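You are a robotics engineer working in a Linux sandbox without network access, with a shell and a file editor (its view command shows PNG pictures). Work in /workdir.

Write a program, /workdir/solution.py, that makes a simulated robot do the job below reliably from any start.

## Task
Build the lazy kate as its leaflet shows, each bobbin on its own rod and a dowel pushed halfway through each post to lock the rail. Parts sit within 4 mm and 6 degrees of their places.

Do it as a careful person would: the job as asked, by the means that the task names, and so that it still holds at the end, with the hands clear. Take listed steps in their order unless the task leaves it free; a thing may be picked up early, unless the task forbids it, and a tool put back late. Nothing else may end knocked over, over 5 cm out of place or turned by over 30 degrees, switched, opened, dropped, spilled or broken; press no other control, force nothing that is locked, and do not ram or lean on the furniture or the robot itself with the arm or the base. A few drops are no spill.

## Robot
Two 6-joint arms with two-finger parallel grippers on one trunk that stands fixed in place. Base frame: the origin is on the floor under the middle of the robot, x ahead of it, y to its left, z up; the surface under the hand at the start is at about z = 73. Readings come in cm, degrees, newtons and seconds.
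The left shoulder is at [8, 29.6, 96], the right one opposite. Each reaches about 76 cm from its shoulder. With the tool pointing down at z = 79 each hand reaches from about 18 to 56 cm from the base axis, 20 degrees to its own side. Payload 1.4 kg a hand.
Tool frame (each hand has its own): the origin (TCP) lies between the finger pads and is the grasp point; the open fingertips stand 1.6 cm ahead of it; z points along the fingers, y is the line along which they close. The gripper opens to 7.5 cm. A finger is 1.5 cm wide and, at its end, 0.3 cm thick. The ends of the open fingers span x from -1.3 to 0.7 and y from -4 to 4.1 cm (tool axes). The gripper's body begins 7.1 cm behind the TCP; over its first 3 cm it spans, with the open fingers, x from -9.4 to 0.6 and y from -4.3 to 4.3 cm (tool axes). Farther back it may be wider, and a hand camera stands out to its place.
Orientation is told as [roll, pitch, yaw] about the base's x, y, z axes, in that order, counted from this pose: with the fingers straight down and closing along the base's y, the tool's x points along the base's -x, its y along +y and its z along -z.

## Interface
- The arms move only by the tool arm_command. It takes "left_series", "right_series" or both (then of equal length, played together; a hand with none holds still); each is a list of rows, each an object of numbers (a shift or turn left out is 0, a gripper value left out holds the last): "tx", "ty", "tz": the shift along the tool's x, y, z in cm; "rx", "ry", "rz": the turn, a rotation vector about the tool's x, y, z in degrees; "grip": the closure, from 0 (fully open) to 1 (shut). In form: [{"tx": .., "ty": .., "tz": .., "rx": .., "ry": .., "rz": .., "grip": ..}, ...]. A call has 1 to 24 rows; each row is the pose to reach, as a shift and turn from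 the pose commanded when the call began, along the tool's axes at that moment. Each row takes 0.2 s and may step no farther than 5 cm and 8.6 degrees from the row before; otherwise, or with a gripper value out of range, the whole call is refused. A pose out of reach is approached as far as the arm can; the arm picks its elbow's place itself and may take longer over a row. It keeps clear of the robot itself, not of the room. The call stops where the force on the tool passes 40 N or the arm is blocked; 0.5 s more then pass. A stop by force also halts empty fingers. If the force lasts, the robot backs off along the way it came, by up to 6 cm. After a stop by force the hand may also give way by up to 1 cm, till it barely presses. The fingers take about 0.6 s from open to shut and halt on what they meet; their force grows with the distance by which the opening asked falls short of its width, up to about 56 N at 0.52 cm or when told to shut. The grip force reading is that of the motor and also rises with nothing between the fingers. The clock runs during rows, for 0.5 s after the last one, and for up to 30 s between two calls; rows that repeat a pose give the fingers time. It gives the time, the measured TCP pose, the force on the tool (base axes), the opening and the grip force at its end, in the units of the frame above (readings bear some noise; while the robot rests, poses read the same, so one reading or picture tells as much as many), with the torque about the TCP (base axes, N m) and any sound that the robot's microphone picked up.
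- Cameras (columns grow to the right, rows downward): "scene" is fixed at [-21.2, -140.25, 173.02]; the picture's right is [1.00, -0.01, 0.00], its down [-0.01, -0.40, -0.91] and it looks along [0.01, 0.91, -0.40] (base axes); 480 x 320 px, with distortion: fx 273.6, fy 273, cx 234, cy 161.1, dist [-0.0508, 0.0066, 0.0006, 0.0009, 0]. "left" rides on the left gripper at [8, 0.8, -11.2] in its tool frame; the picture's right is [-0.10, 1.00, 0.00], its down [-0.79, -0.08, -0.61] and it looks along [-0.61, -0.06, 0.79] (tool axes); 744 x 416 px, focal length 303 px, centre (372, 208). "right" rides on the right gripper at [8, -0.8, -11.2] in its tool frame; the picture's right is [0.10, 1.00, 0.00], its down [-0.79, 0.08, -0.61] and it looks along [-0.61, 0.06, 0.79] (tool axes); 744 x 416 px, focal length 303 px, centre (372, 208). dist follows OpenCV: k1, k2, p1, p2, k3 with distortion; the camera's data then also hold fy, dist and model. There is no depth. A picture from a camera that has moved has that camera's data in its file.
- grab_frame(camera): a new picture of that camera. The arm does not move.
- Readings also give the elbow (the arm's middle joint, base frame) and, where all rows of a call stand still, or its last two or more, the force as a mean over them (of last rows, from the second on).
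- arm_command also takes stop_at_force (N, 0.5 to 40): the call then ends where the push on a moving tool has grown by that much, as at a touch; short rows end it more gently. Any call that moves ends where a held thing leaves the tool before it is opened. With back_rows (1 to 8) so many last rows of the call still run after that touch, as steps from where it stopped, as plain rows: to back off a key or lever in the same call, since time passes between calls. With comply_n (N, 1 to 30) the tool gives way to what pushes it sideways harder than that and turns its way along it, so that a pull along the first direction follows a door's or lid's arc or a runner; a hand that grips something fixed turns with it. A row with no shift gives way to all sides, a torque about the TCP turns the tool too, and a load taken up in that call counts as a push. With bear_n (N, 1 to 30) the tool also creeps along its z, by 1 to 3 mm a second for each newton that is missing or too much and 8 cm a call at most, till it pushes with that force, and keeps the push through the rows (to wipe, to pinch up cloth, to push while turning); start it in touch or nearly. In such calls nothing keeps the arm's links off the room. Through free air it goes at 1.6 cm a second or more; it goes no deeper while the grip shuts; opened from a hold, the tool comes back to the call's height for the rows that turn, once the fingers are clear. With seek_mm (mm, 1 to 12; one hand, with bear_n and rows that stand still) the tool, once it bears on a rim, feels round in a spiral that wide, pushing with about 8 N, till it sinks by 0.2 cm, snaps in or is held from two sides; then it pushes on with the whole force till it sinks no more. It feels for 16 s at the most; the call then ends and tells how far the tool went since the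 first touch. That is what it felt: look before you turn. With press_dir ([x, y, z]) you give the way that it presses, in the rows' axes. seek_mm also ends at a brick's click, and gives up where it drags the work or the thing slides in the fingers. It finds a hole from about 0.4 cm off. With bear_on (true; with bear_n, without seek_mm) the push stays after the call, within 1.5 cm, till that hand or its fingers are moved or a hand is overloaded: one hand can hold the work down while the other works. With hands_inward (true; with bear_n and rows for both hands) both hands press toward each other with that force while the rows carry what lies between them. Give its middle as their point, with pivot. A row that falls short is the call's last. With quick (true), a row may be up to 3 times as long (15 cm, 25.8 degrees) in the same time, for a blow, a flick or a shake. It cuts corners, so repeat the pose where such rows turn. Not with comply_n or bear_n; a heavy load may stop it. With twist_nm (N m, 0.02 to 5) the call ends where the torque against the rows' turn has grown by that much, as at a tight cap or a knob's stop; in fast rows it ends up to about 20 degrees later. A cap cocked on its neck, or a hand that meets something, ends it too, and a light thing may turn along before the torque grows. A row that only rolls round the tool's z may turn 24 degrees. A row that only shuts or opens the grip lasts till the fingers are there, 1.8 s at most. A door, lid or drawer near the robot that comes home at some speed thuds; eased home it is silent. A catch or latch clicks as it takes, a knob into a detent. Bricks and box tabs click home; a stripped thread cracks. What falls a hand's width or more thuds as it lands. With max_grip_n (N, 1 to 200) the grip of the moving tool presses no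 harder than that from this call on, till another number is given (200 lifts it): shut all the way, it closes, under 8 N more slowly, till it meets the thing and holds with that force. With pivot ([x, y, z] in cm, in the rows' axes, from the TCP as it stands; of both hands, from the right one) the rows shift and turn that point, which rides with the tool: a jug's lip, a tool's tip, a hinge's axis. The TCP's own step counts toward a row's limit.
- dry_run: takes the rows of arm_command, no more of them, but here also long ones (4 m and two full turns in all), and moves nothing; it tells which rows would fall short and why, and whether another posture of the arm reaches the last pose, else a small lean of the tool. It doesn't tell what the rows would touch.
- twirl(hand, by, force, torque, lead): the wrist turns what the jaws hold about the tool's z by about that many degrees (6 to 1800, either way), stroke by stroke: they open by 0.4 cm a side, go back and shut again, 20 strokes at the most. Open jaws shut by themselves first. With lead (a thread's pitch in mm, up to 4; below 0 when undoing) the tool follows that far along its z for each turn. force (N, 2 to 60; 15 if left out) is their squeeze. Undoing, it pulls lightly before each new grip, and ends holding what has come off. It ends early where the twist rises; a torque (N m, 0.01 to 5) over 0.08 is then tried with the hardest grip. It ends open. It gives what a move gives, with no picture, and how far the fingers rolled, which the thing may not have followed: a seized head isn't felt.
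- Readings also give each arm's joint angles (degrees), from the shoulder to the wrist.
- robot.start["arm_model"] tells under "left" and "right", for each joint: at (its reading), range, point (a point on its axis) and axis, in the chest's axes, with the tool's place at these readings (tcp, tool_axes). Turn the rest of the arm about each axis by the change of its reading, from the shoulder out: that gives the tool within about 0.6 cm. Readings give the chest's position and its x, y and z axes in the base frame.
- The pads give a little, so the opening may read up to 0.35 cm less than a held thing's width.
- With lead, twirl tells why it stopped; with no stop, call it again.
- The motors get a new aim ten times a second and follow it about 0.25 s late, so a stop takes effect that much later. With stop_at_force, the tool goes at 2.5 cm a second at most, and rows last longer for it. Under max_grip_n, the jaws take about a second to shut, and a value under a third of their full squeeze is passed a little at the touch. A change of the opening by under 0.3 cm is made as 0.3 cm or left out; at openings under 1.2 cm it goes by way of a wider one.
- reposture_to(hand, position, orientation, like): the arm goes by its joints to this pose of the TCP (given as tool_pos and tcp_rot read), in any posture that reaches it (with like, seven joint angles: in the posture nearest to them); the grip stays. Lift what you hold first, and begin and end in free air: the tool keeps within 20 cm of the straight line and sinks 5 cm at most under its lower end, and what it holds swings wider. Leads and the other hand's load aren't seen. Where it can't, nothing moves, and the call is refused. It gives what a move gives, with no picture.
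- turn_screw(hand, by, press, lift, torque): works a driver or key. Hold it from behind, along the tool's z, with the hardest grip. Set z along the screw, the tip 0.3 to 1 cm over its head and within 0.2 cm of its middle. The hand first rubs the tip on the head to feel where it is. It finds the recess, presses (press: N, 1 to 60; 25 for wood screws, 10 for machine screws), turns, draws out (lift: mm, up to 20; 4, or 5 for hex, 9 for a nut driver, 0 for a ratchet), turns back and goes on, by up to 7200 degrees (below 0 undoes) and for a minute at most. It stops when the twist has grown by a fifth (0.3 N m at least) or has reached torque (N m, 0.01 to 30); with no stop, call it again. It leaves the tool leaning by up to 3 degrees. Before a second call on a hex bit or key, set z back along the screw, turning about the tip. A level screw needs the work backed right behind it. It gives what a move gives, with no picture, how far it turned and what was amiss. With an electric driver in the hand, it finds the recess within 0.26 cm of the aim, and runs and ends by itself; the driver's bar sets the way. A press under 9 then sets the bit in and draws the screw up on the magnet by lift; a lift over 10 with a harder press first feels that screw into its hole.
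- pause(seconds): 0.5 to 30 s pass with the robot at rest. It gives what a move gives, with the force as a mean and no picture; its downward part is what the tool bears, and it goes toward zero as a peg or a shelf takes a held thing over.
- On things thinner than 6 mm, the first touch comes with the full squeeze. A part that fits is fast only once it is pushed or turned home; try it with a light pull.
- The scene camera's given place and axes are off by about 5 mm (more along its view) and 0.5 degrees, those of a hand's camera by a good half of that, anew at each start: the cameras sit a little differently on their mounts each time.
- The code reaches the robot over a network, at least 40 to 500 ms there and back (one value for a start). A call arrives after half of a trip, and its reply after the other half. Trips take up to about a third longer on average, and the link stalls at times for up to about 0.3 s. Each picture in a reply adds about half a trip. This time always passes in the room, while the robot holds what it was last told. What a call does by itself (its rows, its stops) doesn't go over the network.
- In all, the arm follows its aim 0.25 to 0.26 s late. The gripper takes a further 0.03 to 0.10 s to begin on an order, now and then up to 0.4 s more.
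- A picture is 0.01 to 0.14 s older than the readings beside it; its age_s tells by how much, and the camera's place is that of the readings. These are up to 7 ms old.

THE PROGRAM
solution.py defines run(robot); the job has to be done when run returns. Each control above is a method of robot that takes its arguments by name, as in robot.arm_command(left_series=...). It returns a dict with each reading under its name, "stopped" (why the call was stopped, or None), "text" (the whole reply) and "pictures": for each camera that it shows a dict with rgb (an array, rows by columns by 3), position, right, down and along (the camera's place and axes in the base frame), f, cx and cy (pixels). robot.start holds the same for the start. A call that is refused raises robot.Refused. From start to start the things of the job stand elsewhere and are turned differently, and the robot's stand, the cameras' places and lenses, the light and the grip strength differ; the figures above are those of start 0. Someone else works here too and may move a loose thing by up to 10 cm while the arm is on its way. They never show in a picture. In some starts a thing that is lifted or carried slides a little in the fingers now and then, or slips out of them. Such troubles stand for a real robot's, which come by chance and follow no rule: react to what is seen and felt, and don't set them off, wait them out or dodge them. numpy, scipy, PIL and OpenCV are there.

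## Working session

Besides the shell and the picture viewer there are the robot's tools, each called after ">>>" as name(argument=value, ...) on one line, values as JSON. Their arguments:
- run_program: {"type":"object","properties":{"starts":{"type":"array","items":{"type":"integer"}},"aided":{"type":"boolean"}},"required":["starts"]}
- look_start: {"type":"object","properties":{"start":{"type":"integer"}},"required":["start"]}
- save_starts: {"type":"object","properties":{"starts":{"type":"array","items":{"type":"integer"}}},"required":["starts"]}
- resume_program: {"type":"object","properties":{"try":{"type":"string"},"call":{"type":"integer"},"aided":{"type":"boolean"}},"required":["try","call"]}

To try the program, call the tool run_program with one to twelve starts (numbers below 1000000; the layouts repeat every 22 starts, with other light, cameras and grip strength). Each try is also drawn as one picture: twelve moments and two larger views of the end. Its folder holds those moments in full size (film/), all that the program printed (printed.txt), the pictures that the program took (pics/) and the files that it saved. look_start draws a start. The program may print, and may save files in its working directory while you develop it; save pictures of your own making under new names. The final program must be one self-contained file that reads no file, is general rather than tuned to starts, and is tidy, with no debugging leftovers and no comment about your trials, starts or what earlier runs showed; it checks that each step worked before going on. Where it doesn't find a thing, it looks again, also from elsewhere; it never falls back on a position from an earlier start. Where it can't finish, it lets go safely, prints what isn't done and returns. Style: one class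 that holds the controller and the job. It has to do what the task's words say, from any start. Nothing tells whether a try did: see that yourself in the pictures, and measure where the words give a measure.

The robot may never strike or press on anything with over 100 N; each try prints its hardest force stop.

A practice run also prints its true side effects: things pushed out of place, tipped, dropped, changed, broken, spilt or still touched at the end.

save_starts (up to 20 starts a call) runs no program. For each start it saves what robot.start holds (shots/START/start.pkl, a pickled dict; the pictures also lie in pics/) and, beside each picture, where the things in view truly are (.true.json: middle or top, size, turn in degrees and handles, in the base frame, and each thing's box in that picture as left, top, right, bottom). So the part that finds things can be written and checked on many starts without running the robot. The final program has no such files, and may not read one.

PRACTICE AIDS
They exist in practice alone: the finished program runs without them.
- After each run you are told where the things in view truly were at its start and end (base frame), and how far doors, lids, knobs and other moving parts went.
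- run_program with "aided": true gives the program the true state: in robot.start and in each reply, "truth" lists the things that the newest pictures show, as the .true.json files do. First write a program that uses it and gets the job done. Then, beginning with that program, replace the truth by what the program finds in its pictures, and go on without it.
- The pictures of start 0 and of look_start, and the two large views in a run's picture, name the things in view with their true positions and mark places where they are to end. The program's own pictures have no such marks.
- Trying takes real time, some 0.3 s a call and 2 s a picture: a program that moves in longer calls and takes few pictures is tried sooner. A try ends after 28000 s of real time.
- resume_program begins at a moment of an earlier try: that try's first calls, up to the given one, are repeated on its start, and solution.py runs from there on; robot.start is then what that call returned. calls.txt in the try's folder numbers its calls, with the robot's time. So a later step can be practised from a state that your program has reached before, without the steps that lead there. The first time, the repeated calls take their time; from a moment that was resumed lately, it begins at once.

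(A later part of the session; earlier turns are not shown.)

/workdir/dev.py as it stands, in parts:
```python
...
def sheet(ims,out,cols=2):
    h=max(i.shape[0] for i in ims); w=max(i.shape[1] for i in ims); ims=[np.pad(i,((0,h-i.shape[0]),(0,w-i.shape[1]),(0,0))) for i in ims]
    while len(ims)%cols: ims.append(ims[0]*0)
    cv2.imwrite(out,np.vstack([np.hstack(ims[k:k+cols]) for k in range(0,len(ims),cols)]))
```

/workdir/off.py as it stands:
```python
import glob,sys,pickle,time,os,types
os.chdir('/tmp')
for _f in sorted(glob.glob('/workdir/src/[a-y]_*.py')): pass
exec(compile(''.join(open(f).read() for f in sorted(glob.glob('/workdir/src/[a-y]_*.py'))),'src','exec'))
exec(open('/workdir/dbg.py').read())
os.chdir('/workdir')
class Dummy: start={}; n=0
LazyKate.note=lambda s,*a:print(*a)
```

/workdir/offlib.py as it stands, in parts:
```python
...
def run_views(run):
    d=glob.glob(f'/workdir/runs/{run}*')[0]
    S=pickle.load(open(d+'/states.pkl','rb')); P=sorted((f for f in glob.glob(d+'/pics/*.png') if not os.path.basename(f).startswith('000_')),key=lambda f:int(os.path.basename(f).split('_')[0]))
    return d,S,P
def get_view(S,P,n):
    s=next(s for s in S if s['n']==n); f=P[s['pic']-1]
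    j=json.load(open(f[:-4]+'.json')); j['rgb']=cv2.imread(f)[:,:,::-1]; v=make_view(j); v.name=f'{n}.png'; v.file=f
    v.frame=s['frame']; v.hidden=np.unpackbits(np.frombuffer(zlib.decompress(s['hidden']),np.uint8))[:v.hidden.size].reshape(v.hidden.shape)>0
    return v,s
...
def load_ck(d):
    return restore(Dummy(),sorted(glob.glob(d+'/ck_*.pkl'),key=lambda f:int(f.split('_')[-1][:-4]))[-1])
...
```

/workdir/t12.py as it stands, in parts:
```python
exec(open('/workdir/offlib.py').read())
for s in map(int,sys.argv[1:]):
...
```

```bash
cd /workdir && grep -E "^\[([0-9]|[1-5][0-9]|6[0-2])\]" runs/022_start10/notes.txt | grep -E "t=|detect" | cut -c1-110 | awk '$2!="detect" || $4>0.6 || $5>0.6' | head -90; python - <<'E'
exec(open('/workdir/offlib.py').read())
d,S,P=run_views('022_start10'); k=load_ck(d); ims=[]
for s in S[:12]:
    v,s=get_view(S,P,s['n']); im=cv2.resize(v.rgb[:,:,::-1].astype(np.uint8),None,fx=.66,fy=.66); cv2.putText(im,str(s['n']),(4,14),0,.5,(0,255,255),1); ims.append(im)
sheet(ims,'v/m.png',3)
E
```

```text
[1] t=2.1 left n=7  tool=[-16.81  24.04  26.92] F=[2.4, -0.9, 1.8] gap=7.49 
[2] t=4.2 right n=7  tool=[-16.96 -23.88  26.93] F=[0.6, 0.8, 0.1] gap=7.49 
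[3] t=5.6 left n=3  tool=[-17.01  24.01  27.06] F=[2.3, -0.8, 1.5] gap=7.49 
[5] t=8.2 right n=4  tool=[-17.05 -24.05  27.1 ] F=[-1.0, 0.2, 0.2] gap=7.49 
[6] STEP post ck_6.pkl t=8.2 cpu=2
[7] t=11.1 right n=7  tool=[-10.76 -32.96  26.52] F=[1.9, -0.6, 1.0] gap=7.49 
[8] detect yellow bobbin 0.8 100 24.5 [12.66  8.23  5.03] [-0.05  0.31 -1.28]
[8] detect yellow bobbin 0.14 97 -39.9 [12.97  5.86  2.77] [ 0.33 -0.11  4.32]
[8] detect yellow bobbin 0.12 99 -43.1 [14.05  9.3   2.88] [ -0.07  -0.4  -10.54]
[8] detect blue bobbin 0.9 124 42.7 [ 13.93 -28.14   5.05] [0.   0.1  0.01]
[8] detect blue bobbin 0.17 122 -46.2 [ 12.46 -28.2    2.78] [ 0.   -0.06  2.32]
[8] detect blue bobbin 0.12 122 -53.8 [ 12.31 -27.92   2.78] [-0.09 -1.15  6.48]
[8] detect rail 0.33 12 -3.1 [-12.32 -21.98   0.96] [-0.31  0.02 -0.01]
[8] detect rail 0.33 12 -3.3 [-12.29 -21.94   0.95] [-0.49  0.04  0.06]
[8] detect rail 0.33 12 -3.4 [-12.29 -21.92   0.95] [-0.54  0.04  0.04]
[8] detect peg 0.93 29 10.3 [  2.97 -44.21   1.48] [-0.14 -0.49 -0.01]
[8] detect peg 0.66 29 3.0 [  3.94 -44.61   0.21] [0.02 0.04 4.45]
[8] detect peg 0.67 30 3.4 [  3.95 -44.61   0.22] [ 0.02  0.05 -3.29]
[8] detect peg 0.54 26 -0.4 [  3.36 -43.76   1.44] [-0.08  0.06  0.  ]
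[9] t=16.1 left n=13  tool=[ 6.49 11.58 13.87] F=[-3.5, 2.0, -1.6] gap=7.49 
[10] detect yellow bobbin 0.32 200 -46.9 [13.66  7.67  4.91] [-0.   -0.61 -0.  ]
[10] detect yellow bobbin 0.09 190 -86.8 [13.09  7.94  2.75] [-0.01  0.19  1.63]
[10] detect yellow bobbin 0.14 175 -72.0 [12.08  8.34  2.74] [ 0.12  0.5  -3.44]
[11] t=19.0 left n=7  tool=[ 1.16  8.16 13.91] F=[3.6, -2.8, -1.1] gap=7.49 
[12] detect yellow bobbin 0.09 184 -85.4 [13.04  9.02  2.8 ] [-0.07 -0.08 -1.19]
[12] detect yellow bobbin 0.08 177 -84.0 [12.41  7.58  2.82] [ 0.23 -0.39  0.59]
[12] detect yellow bobbin 0.39 192 -33.0 [14.13  8.2   4.95] [-0.78 -0.51  0.32]
[13] t=22.8 left n=10  tool=[-12.95  17.89  17.04] F=[2.0, -1.7, -0.8] gap=7.49 
[14] detect red bobbin 0.66 35 2.2 [-13.71 -46.17   4.07] [ 0.99 -0.31 -0.09]
[14] detect red bobbin 0.35 46 -9.7 [-12.42 -40.46   2.75] [ 0.21 -0.11 -7.46]
[14] detect red bobbin 0.08 49 -23.2 [-13.57 -47.35   1.87] [-0.09 -0.17  1.85]
[15] t=26.6 right n=12  tool=[-15.11 -49.24  14.13] F=[-0.8, 2.7, -0.2] gap=7.49 
[16] detect red bobbin 0.88 196 63.6 [-13.87 -43.48   5.02] [ 0.39 -0.03  1.46]
[16] detect red bobbin 0.88 199 65.2 [-13.85 -43.4    4.95] [ 0.24  0.07 -3.78]
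[16] detect red bobbin 0.88 195 64.3 [-13.85 -43.43   4.97] [ 0.32 -0.   -7.83]
[16] detect red bobbin 0.16 194 -75.1 [-13.96 -43.46   2.86] [ 0.23 -0.07  1.66]
[16] detect red bobbin 0.16 195 -77.2 [-13.91 -43.74   1.85] [-0.64  0.13 -1.53]
[16] detect red bobbin 0.16 196 -77.1 [-14.04 -43.74   1.9 ] [-0.16  0.06  1.63]
[16] detect red bobbin 0.16 196 -76.8 [-14.04 -43.75   1.88] [-0.   -0.    1.69]
[17] t=30.4 left n=11  tool=[-7.51 40.42 15.25] F=[-2.5, -2.4, -0.5] gap=7.49 
[19] t=34.7 right n=15  tool=[ 14.15 -22.97  17.54] F=[5.1, 1.0, 1.2] gap=7.49 
[20] detect yellow bobbin 0.82 93 24.4 [12.79  8.36  4.97] [ 0.3  -0.11 -0.04]
[20] detect yellow bobbin 0.2 99 -36.4 [14.69 12.48  2.85] [ 1.11  0.61 -1.54]
[20] detect yellow bobbin 0.16 100 -40.6 [11.67 13.08  2.86] [ 0.78 -0.78 -5.68]
[21] t=39.9 left n=18  tool=[ 6.82 11.53 14.09] F=[-4.1, 1.4, -0.3] gap=7.49 
[22] detect yellow bobbin 0.13 189 -82.2 [12.18  8.33  2.78] [-0.31 -1.47 -1.96]
[22] detect yellow bobbin 0.14 200 -84.0 [13.57  9.22  2.77] [ 1.15  0.66 -0.17]
[22] detect yellow bobbin 0.29 204 -53.2 [14.03  7.85  4.87] [-0.11 -0.66 -4.7 ]
[23] t=44.6 left n=16  tool=[ 9.75 38.17 14.79] F=[-6.4, -1.3, -1.1] gap=7.49 
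[24] detect yellow bobbin 0.66 32 3.0 [12.85  8.34  4.98] [-0.05  0.25 -0.  ]
[24] detect yellow bobbin 0.53 38 -1.9 [15.67 11.04  2.79] [ 0.42 -0.52 -1.24]
[24] detect yellow bobbin 0.41 29 -5.6 [15.5   9.3   2.83] [ 0.3  -1.04 -3.55]
[25] t=49.1 left n=15  tool=[ 8.69  9.06 15.48] F=[-7.5, 3.7, -1.1] gap=7.49 
[26] detect yellow bobbin 0.22 203 -68.4 [14.04  8.19  5.14] [0.09 1.17 2.91]
[26] detect yellow bobbin 0.06 199 -97.7 [14.06  7.85  2.86] [-0.02  0.14 -0.1 ]
[26] detect yellow bobbin 0.07 199 -99.5 [15.29  8.44  2.8 ] [ 0.9  -2.56 -0.85]
[27] detect yellow bobbin 0.81 94 24.0 [12.8   8.38  4.99] [ 0.14 -0.14 -0.05]
[27] detect yellow bobbin 0.22 99 -34.2 [14.71 12.6   2.83] [ 1.01  0.55 -1.43]
[27] detect yellow bobbin 0.15 103 -43.9 [11.74 12.97  2.84] [ 1.11 -1.03 -3.14]
[28] detect yellow bobbin 0.27 202 -59.4 [13.61  8.29  5.2 ] [ 0.11  1.56 -1.84]
[28] detect yellow bobbin 0.15 198 -80.4 [13.46  8.22  2.83] [ 0.03  0.36 -5.03]
[28] detect yellow bobbin 0.06 201 -97.7 [13.94  8.04  2.76] [-0.01  0.09 -0.57]
[29] t=55.4 left n=18  tool=[-18.31  43.27  13.79] F=[2.4, 0.8, 0.5] gap=7.49 
[31] t=59.0 right n=12  tool=[-16.81 -31.21  16.37] F=[2.3, 0.1, 0.8] gap=7.49 
[32] detect yellow bobbin 0.67 45 4.6 [13.74  9.83  5.17] [-0.43  0.02  0.52]
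[32] detect yellow bobbin 0.18 91 -34.7 [12.73  5.44  2.87] [ 0.45 -0.02  7.04]
[32] detect yellow bobbin 0.23 53 -17.3 [14.13  7.05  2.69] [-0.03 -0.08  1.67]
[32] detect rail 0.36 75 -15.5 [-15.62   0.79   0.97] [-0.51  0.64  2.26]
[32] detect rail 0.5 72 -6.3 [-15.75   1.01   0.67] [-1.32 -1.24  0.71]
[32] detect rail 0.17 103 -40.0 [-15.92  -1.72   0.99] [-0.21 -0.16 -2.46]
[32] detect rail 0.49 71 -6.4 [-15.83   0.97   0.74] [-0.96 -1.23 -8.92]
[32] detect rail 0.57 87 -2.2 [-15.06  -1.57   0.85] [ 1.8   2.29 -4.55]
[33] t=64.4 left n=18  tool=[ 7.94 13.04 14.36] F=[-4.5, 1.5, 0.0] gap=7.49 
[34] detect yellow bobbin 0.32 206 -48.9 [13.73  7.89  5.02] [-0.33 -0.21 -0.01]
[34] detect yellow bobbin 0.12 201 -87.7 [13.01  8.08  2.88] [-0.03 -0.74 -2.34]
[34] detect yellow bobbin 0.07 202 -97.8 [13.58  8.41  2.68] [-0.22  1.14  1.29]
[35] t=68.0 right n=11  tool=[ 10.75 -42.59  18.15] F=[-5.8, 1.8, -1.4] gap=7.49 
[37] t=71.6 left n=10  tool=[ 3.1 19.4 15.5] F=[-0.7, 0.3, 0.5] gap=7.49 
[38] detect yellow bobbin 0.57 81 -1.6 [13.61  7.94  5.  ] [-1.66 -1.2   0.07]
[38] detect yellow bobbin 0.16 119 -47.8 [11.8   8.69  2.79] [-0.38 -0.84 -5.06]
[38] detect yellow bobbin 0.24 115 -35.4 [11.31  9.21  2.75] [-0.06 -0.1   0.43]
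[39] t=76.4 left n=16  tool=[-21.05 -17.03  19.9 ] F=[1.8, -6.8, 1.2] gap=7.49 
[40] detect yellow bobbin 0.29 48 -12.9 [11.29  9.91  2.72] [-0.29 -0.08  5.93]
[40] detect yellow bobbin 0.24 66 -20.9 [12.5   9.46  2.82] [-0.4  -0.01  1.79]
[40] detect yellow bobbin 0.67 54 5.6 [13.02  8.44  4.92] [ 0.28 -0.4  -0.  ]
[40] detect rail 0.39 101 -17.2 [-12.21  -9.62   1.49] [-0.35 -0.21 -8.23]
[40] detect rail 0.43 91 -15.1 [-12.34  -7.67   0.78] [-1.89 -1.96 -0.15]
[40] detect rail 0.2 101 -37.0 [-11.36  -9.6    1.05] [-0.43 -0.84 -2.79]
[40] detect rail 0.39 97 -17.3 [-11.71  -9.68   0.86] [0.4  1.24 2.96]
[40] detect rail 0.15 98 -39.4 [-14.16 -10.51   1.76] [-0.28  0.17  3.76]
```

View /workdir/v/m.png

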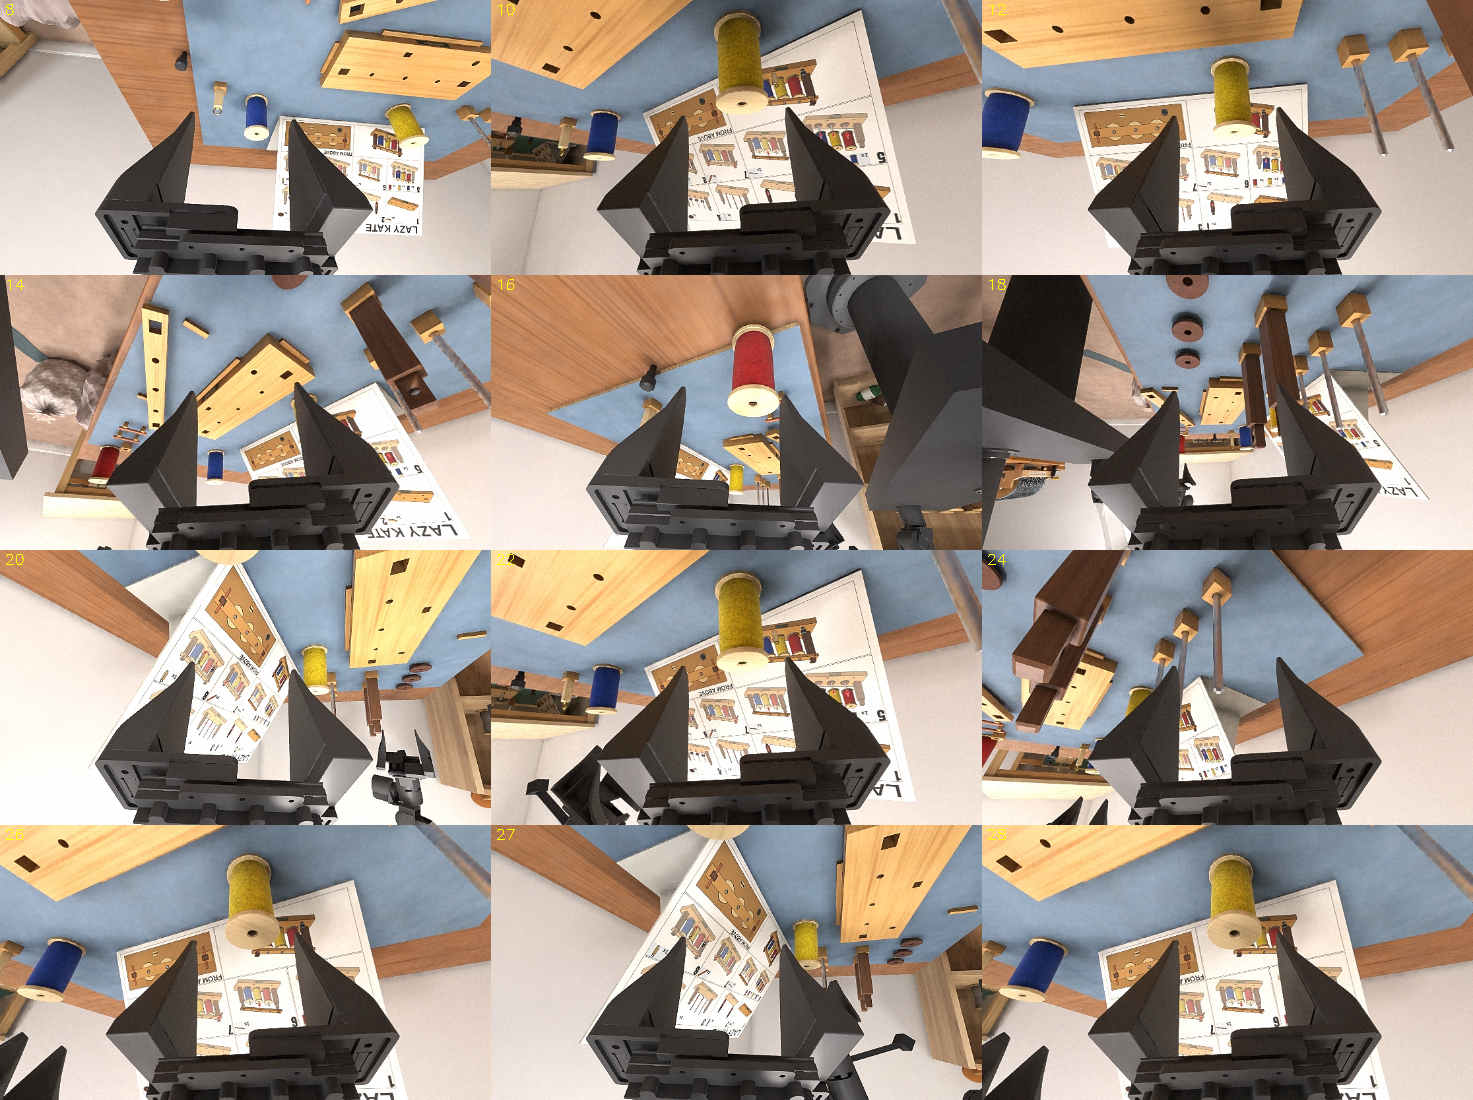

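```bash
cd /workdir && ls && wc -l src/*.py && cat src/a_geom.py src/b_model.py
```

```text
ba.py
base0.py
cams.pkl
crop.py
dbg.py
dev.py
ed.py
kin0.py
lg
lib0.py
mk.py
mont.py
off.py
offlib.py
pics
res.py
rough.py
runs
shots
show.py
solution.py
src
start0
t1.py
t10.py
t11.py
t12.py
t2.py
t3.py
t4.py
t5.py
t6.py
t7.py
t8.py
t9.py
tab.py
v
x1.py
x2.py
x3.py
x4.py
x5.py
x6.py
x7.py
xlib.py
xlib2.py
    71 src/a_geom.py
    93 src/b_model.py
   322 src/c_vision.py
   245 src/d_arm.py
   133 src/e_errors.py
   278 src/e_parts.py
   183 src/f_ctrl.py
   230 src/g_see.py
   179 src/h_grasp.py
   209 src/i_job.py
  1943 total
"""Builds the lazy kate with two soft arms, guided by their hand cameras.

Lengths are in cm and angles in degrees. Poses are 4 x 4 matrices. The kit's frame has its origin on the mat
under the middle of the base, with x towards the leaflet, y to the left and z up.
"""
from types import SimpleNamespace

import cv2
import numpy as np
from scipy.sparse.csgraph import dijkstra
from scipy.spatial.transform import Rotation

X, Y, Z = np.eye(3)


# ---------------------------------------------------------------- poses

def turn(vector):
    """Rotation matrix of a rotation vector in degrees."""
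    return cv2.Rodrigues(np.radians(np.asarray(vector, float)))[0]


def turn_of(matrix):
    """Rotation vector, in degrees, of a rotation matrix or of a pose."""
    return Rotation.from_matrix(matrix[:3, :3]).as_rotvec(degrees=True)


def pose(place=(0, 0, 0), axes=None):
    result = np.eye(4)
    result[:3, 3] = place
    if axes is not None:
        result[:3, :3] = axes
    return result


def inverse(frame):
    return pose(-frame[:3, :3].T @ frame[:3, 3], frame[:3, :3].T)


def carry(frame, points):
    return np.asarray(points, float) @ frame[:3, :3].T + frame[:3, 3]


def shifted(frame, shift):
    return pose(frame[:3, 3] + shift, frame[:3, :3])


def twisted(frame, twist, centre):
    """The frame after a shift (twist[:3]) and a turn (twist[3:]) about a point."""
    axes = turn(twist[3:])
    return pose(centre + twist[:3] - axes @ centre, axes) @ frame


def twist_between(start, end, centre):
    """The twist about a point that brings one frame to another."""
    motion = end @ inverse(start)
    return np.r_[carry(motion, centre) - centre, turn_of(motion)]


def unit(vectors):
    return vectors / np.maximum(np.linalg.norm(vectors, axis=-1, keepdims=True), 1e-9)


def cross(a, b):
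    return a[..., [1, 2, 0]] * b[..., [2, 0, 1]] - a[..., [2, 0, 1]] * b[..., [1, 2, 0]]


def angle_between(a, b):
    return float(np.degrees(np.arccos(np.clip(unit(a) @ unit(b), -1, 1))))


# ---------------------------------------------------------------- the kit's shapes

COLOURS = {
    'mat': (110, 140, 165), 'table': (175, 115, 70), 'pine': (225, 172, 100), 'walnut': (100, 60, 38),
    'leather': (115, 68, 50), 'cherry': (195, 115, 70), 'steel': (130, 112, 96), 'maple': (220, 195, 140),
    'red': (160, 35, 40), 'yellow': (190, 160, 25), 'blue': (30, 50, 125), 'black': (42, 42, 44),
    'ring': (150, 125, 70), 'paper': (235, 228, 210), 'hole': (60, 42, 26), 'room': (200, 188, 175),
}


def block(colour, centre, size, bevel=0.0, axes=None, edges=True):
    return SimpleNamespace(kind='block', colour=colour, frame=pose(centre, axes), half=np.array(size) / 2,
                           bevel=bevel, edges=edges)


def cylinder(colour, centre, diameter, length, bevel=0.0, axes=None, edges=True):
    solid = block(colour, centre, (diameter, diameter, length), bevel, axes, edges)
    solid.kind = 'cylinder'
    return solid


def hole(centre, size, axes=None):
    """The mouth of a hole in a face: round for one size, else rectangular."""
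    half = np.r_[np.broadcast_to(size, 2), 0] / 2
    return SimpleNamespace(kind='slot' if np.ndim(size) else 'bore', colour='hole', frame=pose(centre, axes),
                           half=half, bevel=0.0, edges=True)


def body(name, solids, frame=None):
    return SimpleNamespace(name=name, solids=solids, frame=np.eye(4) if frame is None else frame)


def without(things, unwanted):
    return [thing for thing in things if not any(thing is other for other in unwanted)]


FLIP = turn((180, 0, 0))
BASE_TOP = 2.4
ROW_X = 1.2
POST_Y = 12.8
ROD_Y = 7.0
CROSS_HOLE = 14.7
GUIDE_HOLE = (-3.7, -3.5)
PEG_HOLE = (-3.5, 10.0)
POST_STANDS = [(0, 26), (0, 35)]
ROD_STANDS = [(10, 24), (10, 30.5), (10, 37)]
WASHER_STANDS = [(-10, 23), (-10, 30.5), (-10, 38)]
DOWEL_STANDS = [(-12.5, -24), (-12.5, -30)]
GUIDE_STAND = (10, -37)
PEG_STAND = (-11, -37)
RAIL_STAND = (-14, 0)

BASE = [block('pine', (0, 0, 1.2), (11.2, 31, 2.4)),
        *[hole((ROW_X, y, BASE_TOP), (1.42, 1.82)) for y in (-POST_Y, POST_Y)],
        *[hole((ROW_X, y, BASE_TOP), 0.78) for y in (-ROD_Y, 0, ROD_Y)],
        hole((*GUIDE_HOLE, BASE_TOP), (0.83, 1.23)), hole((*PEG_HOLE, BASE_TOP), 1.03)]
BOARD = [block('mat', (9, 0, -0.45), (58, 86, 0.9)),
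         block('pine', (-6.05, 0, 0.3), (0.7, 18.6, 0.6)),
         *[block('pine', (0, y, 0.3), (6.7, 0.75, 0.6)) for y in (-15.97, 15.97)],
         *[block('pine', (x, y, 1.0), (2.9, 3.3, 2.0)) for x, y in POST_STANDS],
         *[block('pine', (x, y, 1.5), (2.3, 2.3, 3.0)) for x, y in ROD_STANDS],
         block('pine', (*GUIDE_STAND, 0.85), (2.3, 2.7, 1.7)),
         block('pine', (*PEG_STAND, 0.85), (2.5, 2.5, 1.7)), hole((*PEG_STAND, 1.7), 1.1),
         *[block('pine', (x + dx, y, 0.72), (0.8, 1.9, 1.44), edges=False) for x, y in DOWEL_STANDS for dx in (-2, 2)],
         *[block('pine', (x, y, 0.4), (2.2, 2.2, 0.8), edges=False) for x, y in WASHER_STANDS],
         *[block('pine', (RAIL_STAND[0], y, 0.4), (3.6, 0.8, 0.8), edges=False) for y in (-10, 10)]]
POST = [block('walnut', (0, 0, 0.9), (1.4, 1.8, 1.8)), block('walnut', (0, 0, 7.4), (2.38, 2.78, 11.2), 0.15),
        block('walnut', (0, 0, 14.6), (1.4, 1.8, 3.2), 0.05),
        *[hole((0.7 * side, 0, CROSS_HOLE), 0.78, turn((0, 90 * side, 0))) for side in (-1, 1)]]
ROD = [cylinder('steel', (0, 0, 7.5), 0.78, 15, 0.2)]
WASHER = [cylinder('leather', (0, 0, 0.25), 4.18, 0.5), hole((0, 0, 0.5), 0.95), hole((0, 0, 0), 0.95, FLIP)]
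DOWEL = [cylinder('cherry', (0, 0, 3.2), 0.7, 6.4, 0.1)]
RAIL = [block('pine', (0, 0, 0.6), (3, 30, 1.2)),
        *[hole((0, y, z), size, axes) for z, axes in ((1.2, None), (0, FLIP)) for y, size in
          ((-POST_Y, (1.49, 1.88)), (-ROD_Y, 1.06), (0, 1.06), (ROD_Y, 1.06), (POST_Y, (1.49, 1.88)))]]
GUIDE = [block('maple', (0, 0, 0.75), (0.8, 1.2, 1.5)), block('maple', (0, 0, 4.05), (1.38, 1.8, 5.1), 0.15),
         cylinder('ring', (0, 0, 7.55), 1.8, 0.25, axes=turn((0, 90, 0)), edges=False)]
PEG = [cylinder('black', (0, 0, 0.8), 0.97, 1.6, 0.1), cylinder('black', (0, 0, 2.15), 1.38, 1.3, 0.1),
       cylinder('black', (0, 0, 3.7), 2.18, 2.0, 0.3)]


def bobbin_shape(colour):
    return [cylinder('maple', (0, 0, 0.25), 5.58, 0.5), cylinder(colour, (0, 0, 5), 4.82, 9, 0.5),
            cylinder('maple', (0, 0, 9.75), 5.58, 0.5), hole((0, 0, 10), 0.85), hole((0, 0, 0), 0.85, FLIP)]


TABLE = [block('table', (18.5, 0, -2.4), (79, 126, 3), edges=False), block('room', (0, 75, 30), (120, 20, 80), edges=False)]
LEAFLET = [block('paper', (28.1, 0, 13.25), (0.6, 42, 32.6), axes=turn((0, 35.6, 0)), edges=False)]
TRUNK = [block('black', (1, 0, 70), (26, 92, 40)), block('black', (-2, 0, 120), (10, 10, 70))]
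KIT_GUESS = (44, 3, 73.9)
LOOSE_HEIGHT = 11.0
```

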